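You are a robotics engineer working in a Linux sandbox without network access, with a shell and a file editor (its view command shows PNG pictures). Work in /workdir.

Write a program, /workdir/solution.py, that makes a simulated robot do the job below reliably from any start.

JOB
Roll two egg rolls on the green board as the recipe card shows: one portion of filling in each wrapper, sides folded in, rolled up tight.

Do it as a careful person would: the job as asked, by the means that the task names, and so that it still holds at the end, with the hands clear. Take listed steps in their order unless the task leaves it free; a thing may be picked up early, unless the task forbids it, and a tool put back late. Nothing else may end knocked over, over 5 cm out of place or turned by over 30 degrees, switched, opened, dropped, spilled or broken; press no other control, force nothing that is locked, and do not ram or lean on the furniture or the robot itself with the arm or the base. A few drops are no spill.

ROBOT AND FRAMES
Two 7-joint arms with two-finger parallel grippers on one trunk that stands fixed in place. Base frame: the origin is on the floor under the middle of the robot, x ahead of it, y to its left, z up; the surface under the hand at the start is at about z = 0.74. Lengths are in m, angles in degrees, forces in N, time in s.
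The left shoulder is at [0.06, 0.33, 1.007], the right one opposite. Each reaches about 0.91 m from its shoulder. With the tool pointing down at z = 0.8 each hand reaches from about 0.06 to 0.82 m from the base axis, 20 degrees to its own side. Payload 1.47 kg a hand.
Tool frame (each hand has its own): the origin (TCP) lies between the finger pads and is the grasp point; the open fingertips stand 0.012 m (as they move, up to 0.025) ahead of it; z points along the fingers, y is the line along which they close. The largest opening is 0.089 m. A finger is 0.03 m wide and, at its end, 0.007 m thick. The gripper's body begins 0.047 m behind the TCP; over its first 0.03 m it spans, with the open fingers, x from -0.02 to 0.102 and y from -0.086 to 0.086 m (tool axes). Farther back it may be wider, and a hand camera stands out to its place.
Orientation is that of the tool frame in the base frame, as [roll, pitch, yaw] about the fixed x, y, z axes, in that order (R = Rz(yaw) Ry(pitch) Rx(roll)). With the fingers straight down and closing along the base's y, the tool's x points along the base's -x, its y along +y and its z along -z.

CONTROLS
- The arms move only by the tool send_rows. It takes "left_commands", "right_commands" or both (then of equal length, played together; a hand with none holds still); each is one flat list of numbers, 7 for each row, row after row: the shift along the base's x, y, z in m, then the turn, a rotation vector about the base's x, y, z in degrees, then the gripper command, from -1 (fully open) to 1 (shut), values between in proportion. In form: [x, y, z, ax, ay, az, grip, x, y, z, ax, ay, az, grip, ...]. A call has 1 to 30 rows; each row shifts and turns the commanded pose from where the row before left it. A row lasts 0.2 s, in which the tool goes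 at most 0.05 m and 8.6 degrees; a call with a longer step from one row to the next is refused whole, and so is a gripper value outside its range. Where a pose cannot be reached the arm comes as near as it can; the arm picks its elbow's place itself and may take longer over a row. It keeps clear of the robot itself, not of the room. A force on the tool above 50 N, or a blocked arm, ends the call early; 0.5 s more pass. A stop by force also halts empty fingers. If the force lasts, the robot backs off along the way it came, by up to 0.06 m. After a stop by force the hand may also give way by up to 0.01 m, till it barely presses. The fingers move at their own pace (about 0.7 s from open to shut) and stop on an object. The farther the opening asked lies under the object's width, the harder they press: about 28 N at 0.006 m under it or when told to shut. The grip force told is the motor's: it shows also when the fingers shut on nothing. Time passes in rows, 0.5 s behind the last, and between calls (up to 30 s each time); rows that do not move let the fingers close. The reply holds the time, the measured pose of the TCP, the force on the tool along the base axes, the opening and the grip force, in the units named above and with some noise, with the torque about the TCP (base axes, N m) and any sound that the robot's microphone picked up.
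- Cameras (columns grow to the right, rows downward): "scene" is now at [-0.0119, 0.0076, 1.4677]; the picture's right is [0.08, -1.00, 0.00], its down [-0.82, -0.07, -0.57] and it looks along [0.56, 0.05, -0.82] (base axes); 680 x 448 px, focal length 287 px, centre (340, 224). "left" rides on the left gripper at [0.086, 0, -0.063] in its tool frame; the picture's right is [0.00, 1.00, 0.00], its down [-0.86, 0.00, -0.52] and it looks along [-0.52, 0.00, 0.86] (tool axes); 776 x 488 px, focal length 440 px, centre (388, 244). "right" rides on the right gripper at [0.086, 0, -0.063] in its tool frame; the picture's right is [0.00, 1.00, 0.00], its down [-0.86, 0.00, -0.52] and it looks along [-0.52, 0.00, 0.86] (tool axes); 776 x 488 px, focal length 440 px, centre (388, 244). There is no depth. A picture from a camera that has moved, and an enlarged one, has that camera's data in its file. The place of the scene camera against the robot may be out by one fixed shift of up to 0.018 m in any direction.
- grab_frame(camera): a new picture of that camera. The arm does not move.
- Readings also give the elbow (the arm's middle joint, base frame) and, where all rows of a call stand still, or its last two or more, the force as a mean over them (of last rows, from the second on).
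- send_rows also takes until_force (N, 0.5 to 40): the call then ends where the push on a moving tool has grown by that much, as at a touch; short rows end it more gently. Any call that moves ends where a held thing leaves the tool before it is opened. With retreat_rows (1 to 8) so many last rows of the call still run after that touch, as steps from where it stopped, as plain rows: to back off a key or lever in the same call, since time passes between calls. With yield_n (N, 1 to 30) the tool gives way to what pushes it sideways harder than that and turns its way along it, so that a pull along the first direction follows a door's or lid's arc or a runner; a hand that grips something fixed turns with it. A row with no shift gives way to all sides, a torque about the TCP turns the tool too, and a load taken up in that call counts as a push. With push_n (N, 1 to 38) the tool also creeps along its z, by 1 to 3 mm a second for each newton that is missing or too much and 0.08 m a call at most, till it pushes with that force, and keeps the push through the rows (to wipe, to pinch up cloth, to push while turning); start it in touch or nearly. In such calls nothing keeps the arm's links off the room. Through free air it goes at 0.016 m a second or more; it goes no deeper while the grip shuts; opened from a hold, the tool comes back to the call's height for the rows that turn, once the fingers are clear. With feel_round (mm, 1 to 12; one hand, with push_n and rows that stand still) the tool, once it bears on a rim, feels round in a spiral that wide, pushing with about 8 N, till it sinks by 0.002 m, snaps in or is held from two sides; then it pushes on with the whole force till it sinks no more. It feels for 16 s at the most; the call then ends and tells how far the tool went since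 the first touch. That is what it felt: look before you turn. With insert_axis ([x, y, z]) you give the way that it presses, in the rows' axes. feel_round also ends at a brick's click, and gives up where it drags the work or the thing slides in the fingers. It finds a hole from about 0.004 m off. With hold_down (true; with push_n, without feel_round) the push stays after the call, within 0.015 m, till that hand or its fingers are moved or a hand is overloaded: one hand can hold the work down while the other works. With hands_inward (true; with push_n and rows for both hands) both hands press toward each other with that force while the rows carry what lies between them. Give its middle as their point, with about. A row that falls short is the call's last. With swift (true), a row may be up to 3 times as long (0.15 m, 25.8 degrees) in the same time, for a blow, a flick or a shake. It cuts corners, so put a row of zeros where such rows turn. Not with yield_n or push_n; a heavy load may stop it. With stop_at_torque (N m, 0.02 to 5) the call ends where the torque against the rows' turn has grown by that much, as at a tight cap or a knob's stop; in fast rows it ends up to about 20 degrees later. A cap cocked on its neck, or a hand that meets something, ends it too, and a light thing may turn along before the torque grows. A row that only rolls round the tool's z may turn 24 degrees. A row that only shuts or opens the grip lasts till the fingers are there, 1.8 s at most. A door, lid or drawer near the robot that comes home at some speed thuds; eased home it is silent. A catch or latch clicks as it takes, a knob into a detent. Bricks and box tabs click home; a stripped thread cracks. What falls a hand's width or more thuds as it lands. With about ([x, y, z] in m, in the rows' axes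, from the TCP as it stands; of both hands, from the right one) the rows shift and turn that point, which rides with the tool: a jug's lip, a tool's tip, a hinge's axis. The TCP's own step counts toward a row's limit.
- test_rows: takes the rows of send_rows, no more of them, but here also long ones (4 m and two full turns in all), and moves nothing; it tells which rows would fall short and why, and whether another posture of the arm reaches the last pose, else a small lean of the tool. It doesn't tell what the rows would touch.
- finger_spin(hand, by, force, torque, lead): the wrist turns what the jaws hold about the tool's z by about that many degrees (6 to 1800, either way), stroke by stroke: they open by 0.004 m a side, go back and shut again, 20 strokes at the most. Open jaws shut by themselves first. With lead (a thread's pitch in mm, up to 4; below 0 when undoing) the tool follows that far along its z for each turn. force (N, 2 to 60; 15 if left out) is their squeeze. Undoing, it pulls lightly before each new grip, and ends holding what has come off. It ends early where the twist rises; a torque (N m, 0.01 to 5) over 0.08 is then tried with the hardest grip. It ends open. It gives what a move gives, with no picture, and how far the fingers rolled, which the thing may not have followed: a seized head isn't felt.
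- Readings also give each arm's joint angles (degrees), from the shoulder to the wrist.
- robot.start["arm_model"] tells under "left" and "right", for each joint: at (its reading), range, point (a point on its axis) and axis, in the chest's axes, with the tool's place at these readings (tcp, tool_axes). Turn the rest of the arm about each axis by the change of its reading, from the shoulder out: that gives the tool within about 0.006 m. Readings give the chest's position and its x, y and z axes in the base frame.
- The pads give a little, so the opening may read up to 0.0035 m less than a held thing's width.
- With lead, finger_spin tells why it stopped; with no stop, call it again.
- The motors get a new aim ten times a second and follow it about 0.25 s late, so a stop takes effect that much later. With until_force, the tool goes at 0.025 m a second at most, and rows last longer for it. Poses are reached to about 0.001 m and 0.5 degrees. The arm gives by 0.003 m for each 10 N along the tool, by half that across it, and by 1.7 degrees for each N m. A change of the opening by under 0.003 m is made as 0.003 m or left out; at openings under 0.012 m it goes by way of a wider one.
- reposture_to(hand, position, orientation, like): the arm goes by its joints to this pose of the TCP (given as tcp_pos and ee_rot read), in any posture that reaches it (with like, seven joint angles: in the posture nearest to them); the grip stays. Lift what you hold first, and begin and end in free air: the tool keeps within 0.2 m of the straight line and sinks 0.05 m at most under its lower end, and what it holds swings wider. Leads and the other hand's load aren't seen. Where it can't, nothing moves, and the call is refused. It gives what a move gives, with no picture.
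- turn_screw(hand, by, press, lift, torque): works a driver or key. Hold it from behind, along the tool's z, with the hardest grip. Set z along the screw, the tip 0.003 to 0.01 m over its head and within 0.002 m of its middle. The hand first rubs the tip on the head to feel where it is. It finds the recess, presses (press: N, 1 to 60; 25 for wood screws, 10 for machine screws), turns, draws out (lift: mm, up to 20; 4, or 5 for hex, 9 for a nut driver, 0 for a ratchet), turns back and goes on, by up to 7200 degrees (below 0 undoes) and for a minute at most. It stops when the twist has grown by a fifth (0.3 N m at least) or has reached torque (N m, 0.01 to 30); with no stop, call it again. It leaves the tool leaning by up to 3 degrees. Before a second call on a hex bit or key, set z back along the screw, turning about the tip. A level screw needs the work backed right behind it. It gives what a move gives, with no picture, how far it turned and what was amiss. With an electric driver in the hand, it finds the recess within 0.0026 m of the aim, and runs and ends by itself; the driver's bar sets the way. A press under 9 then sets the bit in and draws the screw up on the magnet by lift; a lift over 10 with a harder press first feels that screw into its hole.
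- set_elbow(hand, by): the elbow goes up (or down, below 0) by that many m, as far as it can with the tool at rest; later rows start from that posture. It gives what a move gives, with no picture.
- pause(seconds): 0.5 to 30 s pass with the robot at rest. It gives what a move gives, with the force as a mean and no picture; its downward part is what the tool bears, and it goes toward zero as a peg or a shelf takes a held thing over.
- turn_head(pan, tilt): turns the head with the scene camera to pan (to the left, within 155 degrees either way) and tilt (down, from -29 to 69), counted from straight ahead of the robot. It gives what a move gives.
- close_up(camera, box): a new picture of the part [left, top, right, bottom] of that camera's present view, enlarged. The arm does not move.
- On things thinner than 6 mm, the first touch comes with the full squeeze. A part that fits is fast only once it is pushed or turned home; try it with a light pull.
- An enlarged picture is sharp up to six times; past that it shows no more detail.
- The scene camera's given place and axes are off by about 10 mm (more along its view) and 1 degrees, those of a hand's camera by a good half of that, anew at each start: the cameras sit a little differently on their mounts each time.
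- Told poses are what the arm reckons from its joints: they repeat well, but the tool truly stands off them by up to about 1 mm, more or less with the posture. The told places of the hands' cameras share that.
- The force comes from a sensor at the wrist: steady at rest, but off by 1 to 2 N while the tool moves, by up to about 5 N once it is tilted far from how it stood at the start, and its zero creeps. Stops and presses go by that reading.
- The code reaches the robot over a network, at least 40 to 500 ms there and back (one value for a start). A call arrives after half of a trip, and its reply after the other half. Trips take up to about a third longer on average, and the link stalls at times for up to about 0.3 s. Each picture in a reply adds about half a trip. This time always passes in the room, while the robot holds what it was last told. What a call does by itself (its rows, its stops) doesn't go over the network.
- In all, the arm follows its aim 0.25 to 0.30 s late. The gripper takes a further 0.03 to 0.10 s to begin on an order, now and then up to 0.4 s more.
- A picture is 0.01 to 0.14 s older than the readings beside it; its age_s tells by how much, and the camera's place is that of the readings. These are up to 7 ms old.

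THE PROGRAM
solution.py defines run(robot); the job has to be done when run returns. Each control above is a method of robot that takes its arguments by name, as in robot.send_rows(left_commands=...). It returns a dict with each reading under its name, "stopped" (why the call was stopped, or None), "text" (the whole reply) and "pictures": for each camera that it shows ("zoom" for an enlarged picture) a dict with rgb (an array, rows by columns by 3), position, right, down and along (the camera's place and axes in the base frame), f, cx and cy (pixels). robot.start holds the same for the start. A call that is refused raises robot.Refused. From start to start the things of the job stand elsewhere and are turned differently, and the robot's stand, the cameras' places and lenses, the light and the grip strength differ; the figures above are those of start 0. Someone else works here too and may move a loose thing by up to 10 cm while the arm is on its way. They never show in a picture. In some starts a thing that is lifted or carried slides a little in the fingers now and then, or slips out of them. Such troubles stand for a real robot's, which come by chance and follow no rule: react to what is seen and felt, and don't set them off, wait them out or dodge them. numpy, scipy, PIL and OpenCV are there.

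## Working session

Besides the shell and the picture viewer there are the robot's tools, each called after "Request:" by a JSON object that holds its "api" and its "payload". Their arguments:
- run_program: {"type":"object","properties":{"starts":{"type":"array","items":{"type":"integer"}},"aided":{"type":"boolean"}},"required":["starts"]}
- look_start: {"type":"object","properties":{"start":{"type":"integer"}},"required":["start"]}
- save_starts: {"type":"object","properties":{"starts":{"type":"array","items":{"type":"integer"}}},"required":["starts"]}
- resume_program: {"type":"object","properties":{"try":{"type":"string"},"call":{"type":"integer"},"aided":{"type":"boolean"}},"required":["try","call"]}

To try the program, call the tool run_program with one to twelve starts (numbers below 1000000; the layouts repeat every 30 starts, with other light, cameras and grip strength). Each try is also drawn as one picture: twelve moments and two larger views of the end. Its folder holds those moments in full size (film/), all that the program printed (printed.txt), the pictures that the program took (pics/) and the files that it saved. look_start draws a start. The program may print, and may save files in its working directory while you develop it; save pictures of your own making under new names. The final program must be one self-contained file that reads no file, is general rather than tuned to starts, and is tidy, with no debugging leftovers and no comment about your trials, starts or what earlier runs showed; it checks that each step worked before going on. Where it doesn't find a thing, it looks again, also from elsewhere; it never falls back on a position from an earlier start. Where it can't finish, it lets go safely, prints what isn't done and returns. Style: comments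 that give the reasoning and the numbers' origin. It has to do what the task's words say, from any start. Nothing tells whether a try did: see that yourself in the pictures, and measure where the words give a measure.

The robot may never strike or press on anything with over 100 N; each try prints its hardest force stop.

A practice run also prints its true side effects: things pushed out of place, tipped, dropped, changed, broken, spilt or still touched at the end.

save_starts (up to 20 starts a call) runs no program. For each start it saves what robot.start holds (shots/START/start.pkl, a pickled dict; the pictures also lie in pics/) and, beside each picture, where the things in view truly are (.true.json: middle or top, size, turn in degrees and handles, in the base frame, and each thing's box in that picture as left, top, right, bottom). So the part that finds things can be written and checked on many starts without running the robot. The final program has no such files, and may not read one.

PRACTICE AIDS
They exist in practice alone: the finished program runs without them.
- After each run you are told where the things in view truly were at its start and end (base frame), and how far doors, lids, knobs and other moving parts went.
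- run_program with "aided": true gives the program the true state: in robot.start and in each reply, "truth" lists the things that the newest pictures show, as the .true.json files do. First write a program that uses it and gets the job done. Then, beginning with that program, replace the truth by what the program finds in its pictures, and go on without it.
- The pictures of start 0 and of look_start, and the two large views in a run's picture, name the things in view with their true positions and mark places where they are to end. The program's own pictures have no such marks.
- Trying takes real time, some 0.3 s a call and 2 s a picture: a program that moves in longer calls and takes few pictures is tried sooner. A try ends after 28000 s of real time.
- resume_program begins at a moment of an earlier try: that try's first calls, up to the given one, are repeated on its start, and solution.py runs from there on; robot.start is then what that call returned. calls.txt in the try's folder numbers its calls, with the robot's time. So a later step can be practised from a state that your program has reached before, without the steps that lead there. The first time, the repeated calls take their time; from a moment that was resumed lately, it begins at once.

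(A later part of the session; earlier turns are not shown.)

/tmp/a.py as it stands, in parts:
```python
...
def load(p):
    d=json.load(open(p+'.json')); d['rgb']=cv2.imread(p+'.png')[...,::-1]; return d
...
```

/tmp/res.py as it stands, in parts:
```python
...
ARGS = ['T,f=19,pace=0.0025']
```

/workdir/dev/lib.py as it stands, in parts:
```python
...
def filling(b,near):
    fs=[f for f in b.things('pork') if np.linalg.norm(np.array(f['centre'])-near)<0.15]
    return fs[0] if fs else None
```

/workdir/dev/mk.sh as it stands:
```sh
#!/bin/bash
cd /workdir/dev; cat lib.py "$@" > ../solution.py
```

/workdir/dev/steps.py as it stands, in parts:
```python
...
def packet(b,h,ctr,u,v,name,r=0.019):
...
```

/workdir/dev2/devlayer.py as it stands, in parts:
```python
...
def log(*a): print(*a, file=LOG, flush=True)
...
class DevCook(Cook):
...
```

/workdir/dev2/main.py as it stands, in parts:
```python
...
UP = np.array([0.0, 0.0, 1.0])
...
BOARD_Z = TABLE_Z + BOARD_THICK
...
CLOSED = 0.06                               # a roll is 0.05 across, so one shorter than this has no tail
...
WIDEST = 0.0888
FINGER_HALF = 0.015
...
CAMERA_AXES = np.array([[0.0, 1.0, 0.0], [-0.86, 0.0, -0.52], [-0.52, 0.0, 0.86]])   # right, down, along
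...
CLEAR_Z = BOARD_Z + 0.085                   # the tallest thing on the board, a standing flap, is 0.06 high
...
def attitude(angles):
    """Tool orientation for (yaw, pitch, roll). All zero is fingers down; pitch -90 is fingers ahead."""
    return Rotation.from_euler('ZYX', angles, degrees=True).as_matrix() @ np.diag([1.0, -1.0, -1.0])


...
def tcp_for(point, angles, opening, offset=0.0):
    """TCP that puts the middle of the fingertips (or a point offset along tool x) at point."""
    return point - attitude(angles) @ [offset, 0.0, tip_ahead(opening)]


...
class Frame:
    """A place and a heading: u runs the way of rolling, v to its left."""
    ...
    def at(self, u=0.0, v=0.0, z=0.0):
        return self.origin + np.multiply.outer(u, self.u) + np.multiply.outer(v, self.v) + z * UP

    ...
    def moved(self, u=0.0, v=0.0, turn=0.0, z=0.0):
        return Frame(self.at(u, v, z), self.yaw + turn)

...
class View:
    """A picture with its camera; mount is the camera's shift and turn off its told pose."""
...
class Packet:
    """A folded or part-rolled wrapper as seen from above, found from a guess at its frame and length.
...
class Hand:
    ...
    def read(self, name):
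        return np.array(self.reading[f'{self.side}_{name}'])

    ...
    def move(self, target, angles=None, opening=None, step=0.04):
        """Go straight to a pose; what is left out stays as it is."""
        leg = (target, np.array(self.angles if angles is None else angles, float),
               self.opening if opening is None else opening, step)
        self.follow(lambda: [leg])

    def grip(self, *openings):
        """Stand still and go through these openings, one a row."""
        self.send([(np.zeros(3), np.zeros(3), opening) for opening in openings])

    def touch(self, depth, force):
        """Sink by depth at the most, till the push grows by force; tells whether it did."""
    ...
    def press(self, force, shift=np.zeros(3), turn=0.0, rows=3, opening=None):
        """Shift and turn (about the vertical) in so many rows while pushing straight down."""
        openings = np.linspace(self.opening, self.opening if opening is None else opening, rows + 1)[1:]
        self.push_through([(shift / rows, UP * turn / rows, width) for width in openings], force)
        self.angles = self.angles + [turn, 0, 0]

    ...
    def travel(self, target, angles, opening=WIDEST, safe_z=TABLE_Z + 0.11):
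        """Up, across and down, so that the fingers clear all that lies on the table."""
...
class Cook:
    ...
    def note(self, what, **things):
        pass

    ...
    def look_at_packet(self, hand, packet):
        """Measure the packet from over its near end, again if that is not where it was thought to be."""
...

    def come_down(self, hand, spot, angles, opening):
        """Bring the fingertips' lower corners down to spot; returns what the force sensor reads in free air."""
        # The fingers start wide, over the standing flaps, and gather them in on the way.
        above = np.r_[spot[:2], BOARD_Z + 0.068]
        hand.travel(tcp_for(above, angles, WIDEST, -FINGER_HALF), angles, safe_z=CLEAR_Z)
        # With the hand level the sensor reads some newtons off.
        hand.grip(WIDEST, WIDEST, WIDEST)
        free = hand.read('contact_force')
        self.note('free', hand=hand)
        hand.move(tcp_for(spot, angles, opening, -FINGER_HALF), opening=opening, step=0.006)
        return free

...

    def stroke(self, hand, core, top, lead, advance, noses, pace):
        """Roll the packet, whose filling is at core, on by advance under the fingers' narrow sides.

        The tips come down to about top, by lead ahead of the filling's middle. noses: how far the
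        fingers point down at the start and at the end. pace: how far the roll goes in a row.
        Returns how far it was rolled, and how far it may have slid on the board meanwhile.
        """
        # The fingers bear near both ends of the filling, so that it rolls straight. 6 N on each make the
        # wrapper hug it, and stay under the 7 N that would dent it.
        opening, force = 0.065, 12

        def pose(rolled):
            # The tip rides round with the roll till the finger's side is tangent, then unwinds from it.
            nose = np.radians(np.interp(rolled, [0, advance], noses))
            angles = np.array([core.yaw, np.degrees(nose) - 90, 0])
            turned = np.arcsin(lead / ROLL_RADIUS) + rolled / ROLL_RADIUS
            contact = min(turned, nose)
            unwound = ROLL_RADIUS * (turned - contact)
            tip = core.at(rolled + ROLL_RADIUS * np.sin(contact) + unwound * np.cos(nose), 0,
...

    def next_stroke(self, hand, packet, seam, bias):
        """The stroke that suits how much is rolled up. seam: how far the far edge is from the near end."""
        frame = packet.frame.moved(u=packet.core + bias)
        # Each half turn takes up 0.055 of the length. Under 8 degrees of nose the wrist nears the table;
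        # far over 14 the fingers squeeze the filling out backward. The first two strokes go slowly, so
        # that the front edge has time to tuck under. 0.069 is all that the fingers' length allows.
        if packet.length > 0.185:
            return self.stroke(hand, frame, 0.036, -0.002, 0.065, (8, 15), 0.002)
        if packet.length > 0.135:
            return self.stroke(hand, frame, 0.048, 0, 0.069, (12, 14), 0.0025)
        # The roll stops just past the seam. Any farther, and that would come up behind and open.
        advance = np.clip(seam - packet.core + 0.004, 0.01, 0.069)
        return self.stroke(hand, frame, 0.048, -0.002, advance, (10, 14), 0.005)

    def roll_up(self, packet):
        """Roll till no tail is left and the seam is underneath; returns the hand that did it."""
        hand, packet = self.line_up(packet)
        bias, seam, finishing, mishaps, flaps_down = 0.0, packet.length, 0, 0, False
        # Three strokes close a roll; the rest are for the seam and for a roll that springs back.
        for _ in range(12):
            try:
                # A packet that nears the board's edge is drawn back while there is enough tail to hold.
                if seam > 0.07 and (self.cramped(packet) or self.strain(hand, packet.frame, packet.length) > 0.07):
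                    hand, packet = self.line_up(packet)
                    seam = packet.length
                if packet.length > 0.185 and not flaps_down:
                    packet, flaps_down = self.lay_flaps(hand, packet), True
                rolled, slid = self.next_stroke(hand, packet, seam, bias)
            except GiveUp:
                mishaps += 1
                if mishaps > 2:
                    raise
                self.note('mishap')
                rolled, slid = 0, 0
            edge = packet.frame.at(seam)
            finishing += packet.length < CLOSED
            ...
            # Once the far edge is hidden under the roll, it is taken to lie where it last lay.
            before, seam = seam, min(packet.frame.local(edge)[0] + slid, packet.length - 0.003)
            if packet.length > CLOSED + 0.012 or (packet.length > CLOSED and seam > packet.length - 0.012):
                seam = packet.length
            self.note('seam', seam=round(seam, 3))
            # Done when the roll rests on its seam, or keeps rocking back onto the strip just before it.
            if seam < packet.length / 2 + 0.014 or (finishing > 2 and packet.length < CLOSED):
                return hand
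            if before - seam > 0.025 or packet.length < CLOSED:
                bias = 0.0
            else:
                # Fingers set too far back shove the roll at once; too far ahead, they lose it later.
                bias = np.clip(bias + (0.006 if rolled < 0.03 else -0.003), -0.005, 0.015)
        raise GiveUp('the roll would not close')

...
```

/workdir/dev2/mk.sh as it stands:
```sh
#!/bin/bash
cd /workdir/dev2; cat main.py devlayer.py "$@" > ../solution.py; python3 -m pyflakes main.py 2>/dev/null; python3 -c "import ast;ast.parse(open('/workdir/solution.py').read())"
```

Request:
{"api": "resume_program", "payload": {"try": "089_start223", "call": 131, "aided": true}}

```text
start 223: the program ran to its end; ended at 350 s after 24 calls; force stops 0; side effects: none; picture: runs/096_start223/film.png
truly, at the start (base frame, m): square wrapper middle [0.377, 0.298, 0.753], its own corners [[0.253, 0.386, 0.753], [0.29, 0.174, 0.753], [0.501, 0.211, 0.753], [0.465, 0.422, 0.753]], 100% lying open; square wrapper middle [0.42, 0.052, 0.753], its own corners [[0.296, 0.139, 0.753], [0.332, -0.072, 0.753], [0.544, -0.036, 0.753], [0.507, 0.176, 0.753]], 100% lying open; pork filling portion middle [0.419, -0.268, 0.756], turned -100.0 degrees; pork filling portion middle [0.488, -0.28, 0.756], turned -100.0 degrees; green rolling board middle [0.399, 0.175, 0.746], turned -80.0 degrees; recipe card middle [0.705, 0.061, 0.873], turned -90.0 degrees; square filling dish middle [0.454, -0.274, 0.746], turned -100.0 degrees
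truly, at the end (base frame, m): square wrapper middle [0.377, 0.298, 0.753], its own corners [[0.253, 0.386, 0.753], [0.29, 0.174, 0.753], [0.501, 0.211, 0.753], [0.465, 0.422, 0.753]], 100% lying open; square wrapper middle [0.493, 0.022, 0.773], its own corners [[0.496, 0.061, 0.788], [0.512, -0.005, 0.787], [0.515, 0.025, 0.756], [0.512, 0.03, 0.755]], 11% lying open; pork filling portion middle [0.299, 0.286, 0.765], turned -82.0 degrees; green rolling board middle [0.399, 0.175, 0.746], turned -80.0 degrees; mini egg roll middle [0.34, -0.51, 0.757], turned 0.0 degrees; mini egg roll middle [0.34, -0.562, 0.757], turned 0.0 degrees; mini egg roll middle [0.34, -0.614, 0.757], turned 0.0 degrees; mini egg roll middle [0.34, -0.666, 0.757], turned 0.0 degrees; small baking sheet middle [0.4, -0.588, 0.745], turned -90.0 degrees; recipe card middle [0.771, 0.048, 0.873], turned -99.0 degrees; mini egg roll middle [0.46, -0.51, 0.757], turned 0.0 degrees; mini egg roll middle [0.46, -0.562, 0.757], turned 0.0 degrees; square filling dish middle [0.454, -0.274, 0.746], turned -100.0 degrees; mini egg roll middle [0.46, -0.614, 0.757], turned 0.0 degrees; mini egg roll middle [0.46, -0.666, 0.757], turned 0.0 degrees; rack leg middle [0.33, -0.8, 0.783], turned -90.0 degrees
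```

```bash
cd /workdir/runs; grep -v '^   \.' 096_start223/log.txt | cut -c1-210
```

```text
== R
packet #1 R01 at [0.063, 0.0] yaw 11.3 L 0.089 W 0.122 tail 0.000 | far [0.091, -0.001] top 0.036 open 0.23
PARAMS T,f=19,pace=0.0025
free #3 left q [63.0, 26.0, 4.0, 134.0, -98.0, 78.0, 160.0] E [0.14, 0.17, 1.25]
stroke #7 tcp -0.017 z 0.0308 F 0.1 1.8 14.5 contact 0.003 (0.019) side 0.005 far 0.067
stroke #9 tcp 0.003 z 0.0314 F -0.7 2.5 19.0 contact 0.016 (0.012) side 0.011 far 0.066
stroke #11 tcp 0.018 z 0.0302 F -6.5 -0.1 19.2 contact 0.019 (0.001) side 0.001 far 0.067
stroke #13 tcp 0.037 z 0.0299 F -6.6 -0.7 19.0 contact 0.026 (-0.011) side 0.007 far 0.067
stroke #15 tcp 0.057 z 0.0295 F -5.4 -1.0 19.8 contact 0.032 (-0.025) side 0.004 far 0.069
stroke #17 tcp 0.079 z 0.0270 F -2.4 -1.4 16.9 contact 0.042 (-0.037) side 0.008
stroke #19 tcp 0.101 z 0.0256 F 0.1 -0.9 18.2 contact 0.051 (-0.050) side 0.009
stroke #21 tcp 0.113 z 0.0259 F 0.3 0.1 2.5 contact 0.072 (-0.041) side 0.004
packet #24 R02 at [0.115, 0.001] yaw 11.3 L 0.045 W 0.125 tail -0.000 | far [0.041, -0.0] top 0.047 open 0.11
```

```bash
cd /workdir/dev2; python3 - <<'E'
s=open('main.py').read()
def rep(a,b):
    global s
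    assert s.count(a)==1,(a,s.count(a)); s=s.replace(a,b)
rep("def stroke(self, hand, core, top, lead, advance, noses, pace):","def stroke(self, hand, core, top, lead, advance, noses, pace, force):")
rep('''        # The fingers bear near both ends of the filling, so that it rolls straight. 6 N on each make the
        # wrapper hug it, and stay under the 7 N that would dent it.
        opening, force = 0.065, 12
''','''        # The fingers bear near both ends of the filling, so that it rolls straight.
        opening = 0.065
''')
i=s.index("    def next_stroke("); j=s.index("    def roll_up(")
s=s[:i]+'''    def next_stroke(self, hand, packet, seam, bias, stalled):
        """The stroke that suits how much is rolled up. seam: how far the far edge is from the near end."""
        frame = packet.frame.moved(u=packet.core + bias)
        # 6 N on each finger make the wrapper hug the filling, and stay under the 7 N that would dent it.
        # A very tight roll needs half as much again to grip the board; by then its layers spread the load.
        force = 19 if stalled and packet.length < 0.135 else 12
        # Each half turn takes up 0.055 of the length. Under 8 degrees of nose the wrist nears the table;
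        # far over 14 the fingers squeeze the filling out backward. The first two strokes go slowly, so
        # that the front edge has time to tuck under. 0.069 is all that the fingers' length allows.
        if packet.length > 0.185:
            return self.stroke(hand, frame, 0.036, -0.002, 0.065, (8, 15), 0.002, force)
        if packet.length > 0.135:
            return self.stroke(hand, frame, 0.048, 0, 0.069, (12, 14), 0.0025, force)
        # The roll stops just past the seam. Any farther, and that would come up behind and open.
        advance = np.clip(seam - packet.core + 0.004, 0.01, 0.069)
        return self.stroke(hand, frame, 0.048, -0.002, advance, (10, 14), 0.0025 if stalled else 0.005, force)

'''+s[j:]
rep("        bias, seam, finishing, mishaps, flaps_down = 0.0, packet.length, 0, 0, False\n","        seam, bias, finishing, mishaps = packet.length, 0.0, 0, 0\n        flaps_down = stalled = False\n")
rep("self.next_stroke(hand, packet, seam, bias)","self.next_stroke(hand, packet, seam, bias, stalled)")
rep('''            if before - seam > 0.025 or packet.length < CLOSED:
                bias = 0.0
            else:
                # Fingers set too far back shove the roll at once; too far ahead, they lose it later.
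                bias = np.clip(bias + (0.006 if rolled < 0.03 else -0.003), -0.005, 0.015)
''','''            stalled = before - seam < 0.025 and packet.length > CLOSED
            # Fingers set too far back shove the roll at once; too far ahead, they lose it later.
            bias = np.clip(bias + (0.006 if rolled < 0.03 else -0.003), -0.005, 0.015) if stalled else 0.0
''')
rep("for _ in range(12):\n            try:","for _ in range(14):\n            try:")
open('main.py','w').write(s)
E
python3 undef.py main.py; cat crop.py; ls ../runs/088_start221; grep -v '^   \.' ../runs/088_start221/log.txt | sed -n '/== R/,/== L/p' | grep -v '^stroke' | cut -c1-260
```

```text
undefined set()
attrs set()
unused {'__init__', '_', 'run'}
import sys,cv2,numpy as np
run,cols=sys.argv[1],int(sys.argv[2]); tiles=[]
import re
for a in sys.argv[3:]:
    m=re.match(r'(\d+)([RL]\d\d)',a); im=cv2.imread('/workdir/runs/%s_start%s/%s.jpg'%(run,m[1],m[2]))
    im=im[130:450,228:548].copy(); cv2.putText(im,a,(4,16),0,.55,(0,0,255),2); tiles.append(im)
while len(tiles)%cols: tiles.append(np.zeros_like(tiles[0]))
cv2.imwrite('/tmp/m.png',np.vstack([np.hstack(tiles[i:i+cols]) for i in range(0,len(tiles),cols)]))
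L01.jpg
L02.jpg
L03.jpg
L04.jpg
L05.jpg
L06.jpg
L07.jpg
L08.jpg
R01.jpg
R02.jpg
R03.jpg
R04.jpg
R05.jpg
R06.jpg
calls.txt
film.png
log.txt
printed.txt
solution.py
== R
sheet #36 miss 0.0006 z 0.7520 err [0.0022, 0.0008]
filling #38 err [0.0004, 0.0022] yawerr -0.8 tilt 1
filling #40 err [0.0004, 0.0027] yawerr -0.8 tilt 1
grip #44 w 0.0269 g 0.9
sheet #50 miss 0.0005 z 0.7520 err [0.0022, 0.0007]
placed #50 err [0.0008, -0.0002] yawerr -1.0 tilt 0 off [-0.0003, 0.0035] skew -0.9
pinch #55 w 0.0029 g 23.4
pinch #65 w 0.0029 g 23.6
packet #70 R01 at [-0.098, -0.127] yaw 6.4 L 0.205 W 0.106 tail -0.000 pink [0.006, 0.03] n1052 | core [0.018, 0.0] skew -2 tilt 0 | far [0.204, -0.0] top 0.051 open 0.51 ears [[-0.014, 0.016, 0.049], [-0.009, -0.04, 0.051]]
PARAMS {'flip': (-0.001, 0.06), 'tuck': 0.056}
lane #81 left near [-0.135, -0.13] turn 0 strain 0.000
packet #92 R02 at [-0.126, -0.129] yaw 5.4 L 0.211 W 0.104 tail 0.000 pink [0.011, 0.036] n1203 | core [0.024, 0.001] skew -2 tilt 0 | far [0.211, 0.0] top 0.052 open 0.51 ears [[-0.012, 0.017, 0.05], [-0.006, -0.042, 0.052]]
free #94 left q [70.0, 25.0, -1.0, 128.0, -94.0, 64.0, 150.0] E [0.12, 0.17, 1.25]
tuck #97 height=0.00297140601262047 force=[-2.4  0.3  6.7]
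packet #100 R03 at [-0.126, -0.13] yaw 6.1 L 0.211 W 0.106 tail 0.001 pink [0.014, 0.038] n1214 | core [0.026, 0.002] skew -0 tilt 1 | far [0.21, 0.0] top 0.038 open 0.51 ears [[-0.026, 0.028, 0.03], [-0.012, -0.049, 0.034]]
free #102 left q [72.0, 32.0, -1.0, 124.0, -99.0, 77.0, 157.0] E [0.13, 0.14, 1.23]
packet #113 R04 at [-0.072, -0.133] yaw 1.1 L 0.159 W 0.134 tail 0.013 | core [0.028, 0.008] skew 3 tilt 168 | far [0.159, 0.016] top 0.038 open 0.4 ears [[0.029, 0.044, 0.01], [0.002, -0.074, 0.018]]
seam #113 seam=0.159
free #115 left q [63.0, 31.0, -3.0, 124.0, -110.0, 66.0, 156.0] E [0.15, 0.16, 1.23]
packet #126 R05 at [-0.006, -0.138] yaw 2.4 L 0.095 W 0.135 tail 0.011 | core [0.023, 0.009] skew -0 tilt 20 | far [0.094, 0.014] top 0.038 open 0.25 ears [[-0.018, 0.038, 0.014], [-0.008, -0.075, 0.018]]
seam #126 seam=0.095
free #128 left q [60.0, 36.0, -6.0, 116.0, -113.0, 64.0, 155.0] E [0.17, 0.15, 1.21]
packet #139 R06 at [0.056, -0.14] yaw 3.3 L 0.052 W 0.138 tail 0.002 | core [0.024, 0.006] skew -0 tilt 160 | far [0.035, 0.01] top 0.041 open 0.13 ears [[0.017, 0.038, 0.022], [0.007, -0.075, 0.017]]
seam #139 seam=0.033
== L
```

```bash
cd /workdir/dev2; python3 crop.py 088 4 221R01 221R02 221R03 221R04 221R05 221R06 221R07 221R08 2>&1 | tail -3; ls -la /tmp/*.png | tail
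```

```text
    im=im[130:450,228:548].copy(); cv2.putText(im,a,(4,16),0,.55,(0,0,255),2); tiles.append(im)
       ~~^^^^^^^^^^^^^^^^^
TypeError: 'NoneType' object is not subscriptable
-rw-r--r-- 1 agent agent 1510028 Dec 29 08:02 /tmp/m.png
-rw-r--r-- 1 agent agent 3800844 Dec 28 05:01 /tmp/m0.png
-rw-r--r-- 1 agent agent 1712983 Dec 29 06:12 /tmp/m1.png
-rw-r--r-- 1 agent agent 1470453 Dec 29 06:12 /tmp/m2.png
```

```bash
cd /workdir/dev2; python3 crop.py 088 3 221R01 221R02 221R03 221R04 221R05 221R06
```

```text
(no output)
```

View /tmp/m.png

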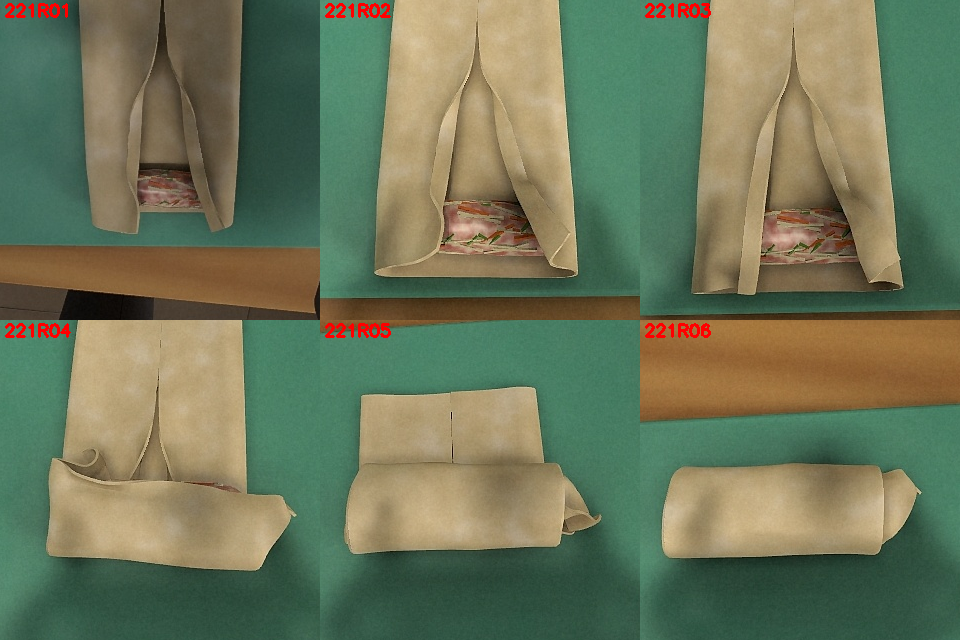

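```bash
cd /workdir/dev2; cat ears.py; for r in 085 088 089; do python3 ears.py $r; done
```

```text
import sys,re,glob,numpy as np
for run in sys.argv[1:]:
  for d in sorted(glob.glob('/workdir/runs/%s_*'%run),key=lambda x:int(x.split('start')[1])):
    prev=None;par='';side=[]
    for l in open(d+'/log.txt'):
        if l.startswith('PARAMS'): par=re.sub(r"[':,{}()]",'',l[7:]).strip()
        if l.startswith('lane'): hand=l.split()[2][0]
        if l.startswith('stroke'): side.append(float(re.search(r'side (\S+)',l)[1]))
        if l.startswith('packet'):
            m=re.search(r'(\w\d\d) at .* L (\S+) W (\S+)',l); L=float(m[2])
            e=re.search(r'ears (.*)',l); c=re.search(r'core (\[.*?\]) skew (\S+) tilt (\S+)',l)
            cur=(L,float(m[3]),eval(e[1]) if e else None,eval(c[1]) if c else None, c and c[2], c and c[3])
            if prev and prev[0]>0.2 and 0.14<L<0.185:
                f=lambda a:' '.join('%3d'%round(1000*x) for x in np.ravel(a)) if a is not None else '-'
                print(d.split('start')[1]+m[1][0],hand,par,'| core',f(prev[3]),'sk',prev[4],'ears',f(np.array(prev[2])[:,1]),'-> L',f([L,cur[1]]),'t',cur[5],'ears',f(cur[2]),'side %d'%(1000*np.mean(side[-4:])))
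            prev=cur
180R l flip -0.006 0.072 near 0.125 | core  25  -1 sk 0 ears  21 -20 -> L 164 113 t 178 ears  20  38   6  13 -33   5 side 0
180L r flip -0.006 0.065 near 0.1 | core  28   0 sk -2 ears  28 -36 -> L 161 113 t 179 ears  26  35   6  22 -33   5 side 0
181R l flip -0.006 0.065 near 0.125 | core  26   1 sk -1 ears  23 -17 -> L 158 123 t 171 ears  30  57  12  13 -34   5 side -5
181L l flip -0.006 0.072 near 0.1 | core  25   0 sk -2 ears  17 -23 -> L 165 116 t 169 ears  22  35   6  21 -40   6 side 8
182R l flip -0.006 0.072 near 0.1 | core  26  -2 sk -2 ears  21 -21 -> L 150 124 t 171 ears  27  41   6  12 -66   2 side 13
183R l flip -0.006 0.072 near 0.1 | core  26   0 sk -1 ears  22 -18 -> L 147 123 t 163 ears  18  31   4   9 -66   1 side 12
183L l flip -0.006 0.065 near 0.125 | core  24   1 sk -2 ears  17 -22 -> L 164 123 t 161 ears  27  52   7  18 -46   7 side 7
184R l flip -0.006 0.065 near 0.1 | core  27   1 sk -1 ears  20 -28 -> L 163 117 t 179 ears  19  35   5  17 -36   4 side 8
184L l flip -0.006 0.072 near 0.125 | core  26   1 sk 0 ears  23 -16 -> L 161 114 t 178 ears  24  38   7  18 -41   8 side 4
186R l flip -0.006 0.072 near 0.1 | core  25   0 sk -0 ears  26 -19 -> L 157 122 t 174 ears  32  46   8  18 -26  11 side 1
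186L r flip -0.006 0.065 near 0.125 | core  27  -3 sk 2 ears  17 -21 -> L 157 122 t 172 ears  27  47   5  26 -42   9 side -7
188R l flip -0.006 0.072 near 0.125 | core  24   0 sk -2 ears  17 -22 -> L 160 120 t 172 ears  29  46   7  15 -18   8 side 0
188L r flip -0.006 0.065 near 0.1 | core  26   0 sk -3 ears  23 -19 -> L 156 118 t 176 ears  28  47   8  21 -38   6 side 2
189R r flip -0.006 0.065 near 0.1 | core  27   2 sk -2 ears  21 -30 -> L 163 122 t 162 ears  28  49   8  17 -47   6 side -4
189L r flip -0.006 0.072 near 0.125 | core  26   1 sk -2 ears  16 -22 -> L 160 120 t 176 ears  31  38   5  19 -45   7 side -3
190R l flip -0.006 0.065 near 0.125 | core  24   0 sk -0 ears  21 -17 -> L 162 118 t 157 ears  23  27   6  17 -43   6 side 6
190L r flip -0.006 0.072 near 0.1 | core  24  -2 sk -2 ears  22 -18 -> L 160 122 t 161 ears  32  39   5  22 -37   5 side -2
191R l flip -0.006 0.072 near 0.125 | core  24   0 sk -1 ears  35 -37 -> L 154 126 t 146 ears  10  28   7  12 -62   9 side 13
191L r flip -0.006 0.065 near 0.1 | core  30   1 sk -1 ears  27 -35 -> L 159 123 t 167 ears  24  33   6  30 -53   6 side 6
192R l flip -0.006 0.065 near 0.1 | core  26   0 sk -2 ears  17 -26 -> L 162 118 t 176 ears  27  43   7  19 -32   4 side 5
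192L r flip -0.006 0.072 near 0.125 | core  29  -1 sk -2 ears  27 -30 -> L 163 120 t 179 ears  22  43   7  18 -45   7 side 7
210R l flip -0.001 0.06 tuck 0.056 | core  25   1 sk 0 ears  29 -28 -> L 155 121 t 177 ears  30  46   7  15 -63  12 side 6
210L r flip -0.002 0.065 tuck 0.044 | core  28   1 sk -0 ears   8  -7 -> L 165 128 t 165 ears  29  37  10  27 -39  13 side 0
211R l flip -0.001 0.06 tuck 0.044 | core  28  -1 sk -0 ears  25  -7 -> L 153 116 t 175 ears  30  45  11  33 -21  16 side 6
211L l flip -0.002 0.065 tuck 0.056 | core  28  -1 sk 1 ears  28 -28 -> L 153 118 t 179 ears  30  43  11  29 -40   8 side -3
212R l flip -0.002 0.065 tuck 0.044 | core  26  -2 sk -0 ears   8  -6 -> L 155 115 t 165 ears  33  28  16  30 -19  17 side -3
212L l flip -0.001 0.06 tuck 0.056 | core  20  -1 sk 1 ears  22 -16 -> L 163 103 t 20 ears -40  16  40  -8 -25  55 side -2
213R l flip -0.002 0.065 tuck 0.056 | core  28   0 sk 1 ears  28 -28 -> L 159 120 t 161 ears  32  45   6  30 -35   9 side 4
213L l flip -0.001 0.06 tuck 0.044 | core  25  -1 sk -2 ears  26  -7 -> L 163 116 t 159 ears  27  45   8  16 -14  11 side -3
214R l flip -0.001 0.06 tuck 0.056 | core  28   0 sk -0 ears  27 -29 -> L 159 118 t 168 ears  31  36  14  33 -49   7 side 7
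214L l flip -0.002 0.065 tuck 0.044 | core  25   0 sk -0 ears  27 -23 -> L 162 126 t 169 ears  30  38   6  27 -56  12 side 3
215R l flip -0.001 0.06 tuck 0.044 | core  26   0 sk -0 ears  24  -9 -> L 162 116 t 175 ears  19  40   6  20 -17  14 side 0
215L l flip -0.002 0.065 tuck 0.056 | core  27   0 sk -1 ears  29 -28 -> L 154 118 t 167 ears  19  32   5  23 -53   6 side 0
216R l flip -0.001 0.06 tuck 0.056 | core  26   1 sk 1 ears  28 -29 -> L 162 120 t 172 ears  28  46   7  26 -39   6 side 1
216L r flip -0.002 0.065 tuck 0.044 | core  25   0 sk -1 ears  22 -21 -> L 164 122 t 155 ears  24  49  12  17 -44   6 side -7
218R l flip -0.001 0.06 tuck 0.044 | core  28   0 sk -0 ears  23  -7 -> L 159 116 t 177 ears  30  34  19  34 -18  18 side 10
218L r flip -0.002 0.065 tuck 0.056 | core  28   1 sk 0 ears  24 -24 -> L 156 119 t 178 ears  30  51  16  24 -29   6 side -8
219R r flip -0.001 0.06 tuck 0.044 | core  29   1 sk 1 ears   8 -24 -> L 157 116 t 160 ears  24  21  26  33 -29  12 side -4
219L r flip -0.002 0.065 tuck 0.056 | core  28   0 sk -3 ears  31 -27 -> L 160 120 t 178 ears  23  49   8  16 -39   6 side 1
220R l flip -0.002 0.065 tuck 0.044 | core  28   0 sk -2 ears  27 -19 -> L 155 120 t 175 ears  28  43  12  17 -26  11 side 0
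220L r flip -0.001 0.06 tuck 0.056 | core  27  -1 sk 0 ears  30 -25 -> L 162 118 t 161 ears  28  54  14  16 -28   5 side -9
221R l flip -0.001 0.06 tuck 0.056 | core  26   2 sk -0 ears  28 -49 -> L 159 134 t 168 ears  29  44  10   2 -74  18 side 13
221L r flip -0.002 0.065 tuck 0.044 | core  29   0 sk -0 ears   7  -7 -> L 164 116 t 170 ears  29  23  23  21 -17  14 side -11
222R l flip -0.001 0.06 tuck 0.044 | core  26   1 sk -2 ears  25  -8 -> L 157 120 t 171 ears  27  35  12  13 -59   7 side 12
222L r flip -0.002 0.065 tuck 0.056 | core  26   1 sk 0 ears  27 -37 -> L 157 120 t 177 ears  27  39   9  15 -48   6 side -1
159R r  | core  28  -1 sk 1 ears  30 -26 -> L 152 118 t 179 ears  30  50  14  28 -37   6 side -6
159L r  | core  27   0 sk -0 ears  29 -27 -> L 162 120 t 148 ears  25  48  12  21 -48   9 side -1
182R l  | core  28   0 sk 1 ears  28 -29 -> L 152 119 t 179 ears  31  47  11  28 -34   6 side 2
182L l  | core  25   0 sk -0 ears  29 -27 -> L 162 119 t 172 ears  25  48  11  19 -40   6 side 0
185R l  | core  27   1 sk 1 ears  27 -28 -> L 153 118 t 178 ears  29  40  10  22 -47   7 side -4
185L l  | core  28   1 sk 1 ears  28 -29 -> L 152 117 t 177 ears  29  42   8  26 -42  10 side 3
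193R l  | core  27   0 sk -0 ears  29 -28 -> L 157 121 t 172 ears  21  27   8  24 -56  13 side 8
193L l  | core  28   0 sk -0 ears  29 -28 -> L 156 123 t 163 ears  35  50   7  32 -55   8 side 6
194R l  | core  28  -1 sk 0 ears  29 -27 -> L 154 115 t 170 ears  31  42  13  30 -33   6 side 5
194L r  | core  29   0 sk 1 ears  29 -29 -> L 156 119 t 178 ears  32  49   8  28 -33   8 side -3
212R l  | core  30  -1 sk 0 ears  23 -27 -> L 154 115 t 176 ears  33  39  12  28 -32   8 side 2
212L l  | core  24  -1 sk -1 ears  28 -26 -> L 159 110 t 156 ears  28  29  10  21 -29   7 side 8
223R l  | core  27   0 sk 0 ears  29 -27 -> L 149 116 t 178 ears  31  42   7  24 -36   7 side 7
223L l  | core  29  -1 sk 0 ears  29 -30 -> L 153 116 t 174 ears  30  44  12  29 -39   8 side 0
224R l  | core  26  -1 sk -0 ears  29 -25 -> L 158 123 t 154 ears  24  49  16  27 -42   7 side 2
224L r  | core  29  -1 sk 1 ears  29 -28 -> L 155 118 t 177 ears  34  51   9  27 -41   7 side -10
240R l  | core  28  -1 sk 1 ears  29 -27 -> L 157 122 t 164 ears  28  47  12  25 -47  10 side 2
241R l  | core  25   2 sk -0 ears  29 -28 -> L 163 118 t 166 ears  24  51  12  15 -32   5 side -4
241L l  | core  28   1 sk -0 ears  29 -28 -> L 155 128 t 170 ears  30  50  12  19 -67   1 side 9
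242R l  | core  28  -1 sk 0 ears  24 -28 -> L 157 118 t 179 ears  28  43  12  26 -33   7 side 1
242L l  | core  27   1 sk -0 ears  23 -27 -> L 156 115 t 177 ears  34  40  16  28 -33  10 side 0
243R l  | core  27  -1 sk 0 ears  30 -27 -> L 154 118 t 179 ears  31  46  11  28 -39  10 side -1
243L l  | core  27  -1 sk 0 ears  28 -28 -> L 153 115 t 178 ears  29  42   9  27 -32  10 side 5
```

```bash
cd /workdir/dev2; cat > bare.py <<'E'
import sys,glob,re,cv2,numpy as np
from main import *
A=CAMERA_AXES@attitude((0,-50,0)).T
for d in sorted(sum([glob.glob('/workdir/runs/%s_*'%r) for r in sys.argv[1:]],[])):
    L=[l for l in open(d+'/log.txt') if l.startswith(('packet','tuck','PARAMS'))]
    par=''
    for i,l in enumerate(L):
        if l.startswith('PARAMS'): par=l
        if l.startswith('tuck') and '0.044' not in par:
            out=[]
            for k in (L[i-1],L[i+1]):
                if not k.startswith('packet'): continue
                n=k.split()[2]
                pic=dict(rgb=cv2.imread(d+'/'+n+'.jpg')[...,::-1],position=[0.015,0,BOARD_Z+0.25],right=A[0],down=A[1],along=A[2],f=440,cx=388,cy=244)
                try:
                    p=Packet(View(pic),Frame([0,0,BOARD_Z],0),0.21)
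                    e=re.search('ears (.*)',k)
                    out.append('%s %s W%d ears %s'%(n,None if p.pink is None else np.round(1000*np.percentile(p.pink[:,1],[3,97])).astype(int),1000*p.width,e and np.round(1000*np.array(eval(e[1]))[::-1,1]).astype(int)))
                except GiveUp as g: out.append(str(g))
            print(d.split('/')[-1],*out,sep='  |  ')
E
python3 bare.py 088 089
```

```text
088_start210  |  R02 [-19  23] W106 ears [-21  21]  |  R03 [-17  18] W108 ears [-28  29]
088_start211  |  L02 [-16  24] W106 ears [-19  26]  |  L03 [-17  16] W107 ears [-28  28]
088_start212  |  L04 None W106 ears [-18  39]  |  L05 None W103 ears [-25  28]
088_start213  |  R02 [-25  25] W104 ears [-35  24]  |  R03 [-16  17] W105 ears [-28  28]
088_start214  |  R02 [-23  14] W104 ears [-27  14]  |  R03 [-17  15] W106 ears [-29  27]
088_start215  |  L02 [-14  18] W104 ears [-16  18]  |  L03 [-16  17] W105 ears [-28  29]
088_start216  |  R02 [-16  24] W104 ears [-18  23]  |  R03 [-16  18] W106 ears [-29  28]
088_start218  |  L02 [-20  23] W106 ears [-21  22]  |  L03 [-14  18] W107 ears [-24  24]
088_start219  |  L02 [-17  30] W105 ears [-21  27]  |  L03 [-16  20] W106 ears [-27  31]
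088_start220  |  L02 [-21  28] W106 ears [-23  24]  |  L03 [-15  20] W107 ears [-25  30]
088_start221  |  R02 [-30  16] W105 ears [-42  17]  |  R03 [-27  17] W106 ears [-49  28]
088_start222  |  L02 [-32  16] W105 ears [-34  15]  |  L03 [-19  16] W106 ears [-37  27]
089_start159  |  R02 [-16  28] W105 ears [-18  28]  |  R03 [-17  18] W106 ears [-26  30]
089_start159  |  L02 [-20  24] W104 ears [-22  23]  |  L03 [-17  18] W106 ears [-27  29]
089_start182  |  R02 [-17  22] W104 ears [-21  21]  |  R03 [-15  17] W105 ears [-29  28]
089_start182  |  L02 [-12  26] W104 ears [-16  24]  |  L03 [-15  18] W105 ears [-27  29]
089_start185  |  R02 [-25  14] W104 ears [-27  14]  |  R03 [-17  15] W106 ears [-28  27]
089_start185  |  L02 [-22  17] W104 ears [-25  17]  |  L03 [-16  16] W106 ears [-29  28]
089_start193  |  R02 [-13  24] W104 ears [-16  21]  |  R03 [-15  18] W105 ears [-28  29]
089_start193  |  L02 [-23  25] W104 ears [-24  24]  |  L03 [-16  17] W106 ears [-28  29]
089_start194  |  R02 [-25  23] W104 ears [-27  24]  |  R03 [-17  17] W106 ears [-27  29]
089_start194  |  L02 [-22  25] W105 ears [-24  24]  |  L03 [-17  18] W106 ears [-29  29]
089_start212  |  R02 [-14  20] W105 ears [-16  21]  |  R03 [-15  17] W106 ears [-27  23]
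089_start212  |  L02 [-14  17] W106 ears [-15  20]  |  L03 [-15  19] W105 ears [-26  28]
089_start223  |  R02 [-13  26] W105 ears [-15  24]  |  R03 [-16  19] W106 ears [-27  29]
089_start223  |  L02 [-17  24] W105 ears [-20  26]  |  L03 [-17  16] W107 ears [-30  29]
089_start224  |  R02 [-13  25] W106 ears [-16  24]  |  R03 [-15  19] W105 ears [-25  29]
089_start224  |  L02 [-22  23] W107 ears [-25  22]  |  L03 [-18  16] W107 ears [-28  29]
089_start240  |  R02 [-17  27] W104 ears [-18  26]  |  R03 [-16  18] W106 ears [-27  29]
089_start240  |  L02 [-15  26] W105 ears [-16  26]  |  L03 [-15  17] W107 ears [-25  29]
089_start241  |  R02 [-15  26] W104 ears [-18  24]  |  R03 [-15  18] W105 ears [-28  29]
089_start241  |  L02 [-16  19] W104 ears [-18  19]  |  L03 [-17  17] W105 ears [-28  29]
089_start242  |  R02 [-20  22] W105 ears [-21  22]  |  R03 [-15  18] W106 ears [-28  24]
089_start242  |  L02 [-16  24] W105 ears [-18  25]  |  L03 [-14  18] W106 ears [-27  23]
089_start243  |  R02 [-15  24] W105 ears [-18  24]  |  R03 [-15  19] W105 ears [-27  30]
089_start243  |  L02 [-13  26] W104 ears [-14  27]  |  L03 [-16  17] W106 ears [-28  28]
```

```bash
cd /workdir/dev2; python3 - <<'E'
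s=open('main.py').read()
def rep(a,b):
    global s
    assert s.count(a)==1,(a,s.count(a)); s=s.replace(a,b)
i=s.index("    def come_down("); j=s.index("    def stroke(")
s=s[:i]+'''    def come_down(self, hand, spot, angles, opening, aside=0.0):
        """Bring the fingertips' lower corners down to spot; returns what the force sensor reads in free air.

        With aside, the hand comes down that far to the left of spot, and only then moves in.
        """
        # The fingers start wide, over the standing flaps, and gather them in on the way.
        beside = Frame(spot, angles[0]).at(v=aside)
        above = np.r_[beside[:2], BOARD_Z + 0.068]
        hand.travel(tcp_for(above, angles, WIDEST, -FINGER_HALF), angles, safe_z=CLEAR_Z)
        # With the hand level the sensor reads some newtons off.
        hand.grip(WIDEST, WIDEST, WIDEST)
        free = hand.read('contact_force')
        self.note('free', hand=hand)
        if aside:
            hand.move(tcp_for(beside, angles, WIDEST, -FINGER_HALF), step=0.006)
        hand.move(tcp_for(spot, angles, opening, -FINGER_HALF), opening=opening, step=0.003 if aside else 0.006)
        return free

    def lay_flaps(self, hand, packet):
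        """Press the flaps' front corners onto the lip, which lays the flaps down on the filling.

        Flaps that stand up are not caught under the roll: they stick out at its ends, or let it spring open.
        """
        opening, aside = 0.056, 0.0
        for _ in range(2):
            # The tips come down 2.5 mm short of the filling, on the flaps' middles. With the fingers 20 degrees
            # down, the gripper's body stays over the board's level.
            spot = packet.frame.at(packet.core - 0.017, 0, 0.028)
            free = self.come_down(hand, spot, (packet.frame.yaw, -70, 0), opening, aside)
            hand.touch(0.02, 4)
            hand.press(12 + free[2])
            self.note('tuck', height=hand.height, force=hand.read('contact_force') - free)
            hand.move(hand.pos + 0.03 * UP - 0.01 * packet.frame.u, step=0.004)
            packet = self.look_at_packet(hand, packet)
            # Laid flaps leave up to 0.02 of the filling bare each side of its middle. Where more shows, a corner
            # has turned outward: that finger sweeps it in from farther out, while the other stays on its flap.
            bare = 0 if packet.pink is None else max(np.percentile(packet.pink[:, 1], [3, 97]), key=abs)
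            self.note('bare', bare=round(bare, 4))
            if abs(bare) < 0.023:
                break
            aside = np.sign(bare) * (WIDEST - opening) / 2
        return packet

'''+s[j:]
open('main.py','w').write(s)
E
cat > e7.py <<'E'
DevCook.check_board = lambda s, v: None
def experiment(s, h, p):
    s.watch = False
    real = s.come_down; first = [float(ARGS[0])]
    def once(hand, spot, angles, opening, aside=0.0):
        return real(hand, spot, angles, opening, first.pop() if first else aside)
    s.come_down = once
    p = s.lay_flaps(h, p)
    for _ in range(int(ARGS[1])):
        rolled, _ = s.next_stroke(h, p, p.length, 0, False)
        p.frame, p.length = p.frame.moved(u=rolled / 2), p.length - rolled / 2
        p = s.look_at_packet(h, p)
DevCook.clear = lambda s: None
E
python3 r.py 088 221 R03 e7.py -0.0164 2
```

```text
try 088_start221 call 100
```

Request:
{"api": "resume_program", "payload": {"try": "088_start221", "call": 100, "aided": true}}

```text
start 221: the program ran to its end; ended at 293 s after 45 calls; force stops 0; side effects: none; picture: runs/097_start221/film.png
truly, at the start (base frame, m): square wrapper middle [0.516, 0.208, 0.753], its own corners [[0.398, 0.303, 0.753], [0.421, 0.089, 0.753], [0.634, 0.112, 0.753], [0.612, 0.326, 0.753]], 100% lying open; square wrapper middle [0.542, -0.041, 0.753], its own corners [[0.424, 0.055, 0.753], [0.447, -0.159, 0.753], [0.661, -0.137, 0.753], [0.638, 0.077, 0.753]], 100% lying open; pork filling portion middle [0.483, -0.33, 0.756], turned -68.0 degrees; pork filling portion middle [0.548, -0.304, 0.756], turned -68.0 degrees; green rolling board middle [0.529, 0.083, 0.746], turned -84.0 degrees; square filling dish middle [0.516, -0.317, 0.746], turned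 -68.0 degrees
truly, at the end (base frame, m): square wrapper middle [0.516, 0.208, 0.753], its own corners [[0.398, 0.303, 0.753], [0.421, 0.089, 0.753], [0.634, 0.112, 0.753], [0.612, 0.326, 0.753]], 100% lying open; square wrapper middle [0.567, -0.045, 0.766], its own corners [[0.538, -0.008, 0.757], [0.563, -0.125, 0.773], [0.634, -0.036, 0.754], [0.632, -0.035, 0.756]], 27% lying open; pork filling portion middle [0.435, 0.203, 0.765], turned -85.0 degrees; green rolling board middle [0.529, 0.083, 0.746], turned -84.0 degrees; square filling dish middle [0.516, -0.317, 0.746], turned -68.0 degrees; mini egg roll middle [0.49, -0.56, 0.757], turned 0.0 degrees; mini egg roll middle [0.49, -0.612, 0.757], turned 0.0 degrees; mini egg roll middle [0.49, -0.664, 0.757], turned 0.0 degrees; recipe card middle [0.874, 0.094, 0.873], turned -88.0 degrees; mini egg roll middle [0.49, -0.716, 0.757], turned 0.0 degrees; small baking sheet middle [0.55, -0.638, 0.745], turned -90.0 degrees; mini egg roll middle [0.61, -0.56, 0.757], turned 0.0 degrees; mini egg roll middle [0.61, -0.612, 0.757], turned 0.0 degrees
```

```bash
cd /workdir/runs; grep -v '^   \.' 097_start221/log.txt | cut -c1-270; cd ../dev2; python3 crop.py 097 4 $(cd ../runs/097_start221; ls R*.jpg | sed 's/.jpg//; s/^/221/')
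```

```text
== R
packet #1 R01 at [0.033, -0.002] yaw 6.1 L 0.210 W 0.106 tail 0.001 pink [0.014, 0.038] n1196 | core [0.026, 0.002] skew -0 tilt 1 | far [0.209, 0.0] top 0.038 open 0.51 ears [[-0.026, 0.028, 0.03], [-0.012, -0.049, 0.034]]
free #3 left q [69.0, 27.0, 0.0, 123.0, -92.0, 66.0, 148.0] E [0.13, 0.16, 1.24]
tuck #7 height=0.0029520773429281277 force=[-1.5  0.5  6.4]
packet #10 R02 at [0.033, -0.003] yaw 6.1 L 0.210 W 0.106 tail 0.002 pink [0.016, 0.041] n1245 | core [0.029, 0.003] skew 1 tilt 1 | far [0.21, 0.002] top 0.037 open 0.51 ears [[-0.027, 0.027, 0.017], [-0.013, -0.051, 0.029]]
bare #10 bare=-0.028
free #12 left q [68.0, 27.0, 1.0, 123.0, -93.0, 66.0, 148.0] E [0.13, 0.16, 1.24]
tuck #16 height=0.0028498176477541604 force=[-2.2  0.7  8.2]
packet #19 R03 at [0.034, -0.002] yaw 6.5 L 0.210 W 0.104 tail 0.000 pink [0.018, 0.042] n1172 | core [0.031, 0.002] skew 2 tilt 1 | far [0.21, 0.0] top 0.036 open 0.51 ears [[-0.028, 0.026, 0.017], [-0.017, -0.048, 0.025]]
bare #19 bare=-0.026
free #21 left q [69.0, 33.0, 1.0, 124.0, -100.0, 78.0, 157.0] E [0.13, 0.14, 1.22]
stroke #24 tcp -0.019 z 0.0254 F -1.9 2.4 11.5 contact -0.006 (0.013) side 0.006
stroke #25 tcp 0.021 z 0.0266 F -1.3 1.7 13.1 contact 0.017 (-0.004) side -0.007
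stroke #26 tcp 0.061 z 0.0225 F -1.0 0.8 12.2 contact 0.037 (-0.024) side 0.022
stroke #27 tcp 0.100 z 0.0166 F -2.1 1.6 11.7 contact 0.049 (-0.050) side 0.007
stroke #28 tcp 0.111 z 0.0167 F -2.8 1.5 13.3 contact 0.055 (-0.056) side 0.010
packet #32 R04 at [0.091, -0.01] yaw 4.5 L 0.157 W 0.135 tail 0.012 | core [0.029, 0.01] skew 4 tilt 152 | far [0.157, 0.014] top 0.040 open 0.39 ears [[0.029, 0.044, 0.014], [-0.001, -0.077, 0.017]]
free #34 left q [61.0, 33.0, 1.0, 120.0, -106.0, 69.0, 153.0] E [0.16, 0.15, 1.23]
stroke #37 tcp -0.014 z 0.0301 F 0.3 1.7 8.2 contact 0.002 (0.016) side 0.037
stroke #38 tcp 0.026 z 0.0284 F -1.0 3.2 12.1 contact 0.019 (-0.006) side 0.030
stroke #39 tcp 0.066 z 0.0216 F 0.8 2.8 9.5 contact 0.038 (-0.028) side 0.034
stroke #40 tcp 0.102 z 0.0199 F -4.6 2.1 13.9 contact 0.053 (-0.049) side 0.016
stroke #41 tcp 0.125 z 0.0219 F -0.0 1.0 14.4 contact 0.068 (-0.056) side 0.011
packet #45 R05 at [0.147, -0.013] yaw 5.6 L 0.105 W 0.140 tail 0.011 | core [0.027, 0.011] skew 4 tilt 3 | far [0.104, 0.014] top 0.042 open 0.27 ears [[-0.015, 0.04, 0.005], [-0.002, -0.079, 0.021]]
```

View /tmp/m.png

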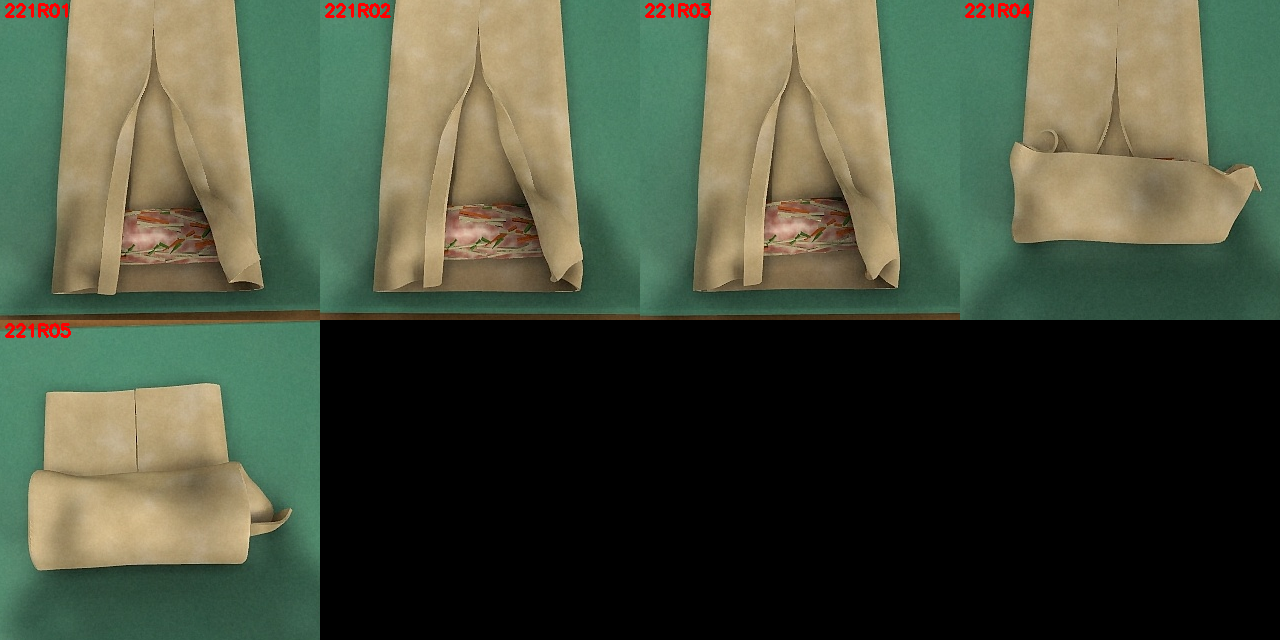

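```bash
cd /workdir/dev2; python3 - <<'E'
s=open('main.py').read()
i=s.index("        opening, aside = 0.056, 0.0\n"); j=s.index("    def stroke(")
s=s[:i]+'''        # A flap that leaves over 0.026 of the filling's half bare leans outward, and a finger from above would
        # fold it out. That finger sweeps it in from the side, while the other comes straight down.
        opening = 0.056
        bare = 0 if packet.pink is None else max(np.percentile(packet.pink[:, 1], [3, 97]), key=abs)
        self.note('bare', bare=round(bare, 4))
        aside = np.sign(bare) * (WIDEST - opening) / 2 if abs(bare) > 0.026 else 0.0
        # The tips come down 2.5 mm short of the filling, on the flaps' middles. With the fingers 20 degrees
        # down, the gripper's body stays over the board's level.
        spot = packet.frame.at(packet.core - 0.017, 0, 0.028)
        free = self.come_down(hand, spot, (packet.frame.yaw, -70, 0), opening, aside)
        hand.touch(0.02, 4)
        hand.press(12 + free[2])
        self.note('tuck', height=hand.height, force=hand.read('contact_force') - free)
        hand.move(hand.pos + 0.03 * UP - 0.01 * packet.frame.u, step=0.004)
        return self.look_at_packet(hand, packet)

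'''+s[j:]
open('main.py','w').write(s)
E
python3 r.py 088 221 R02 e7.py -0.0164 1
```

```text
try 088_start221 call 92
```

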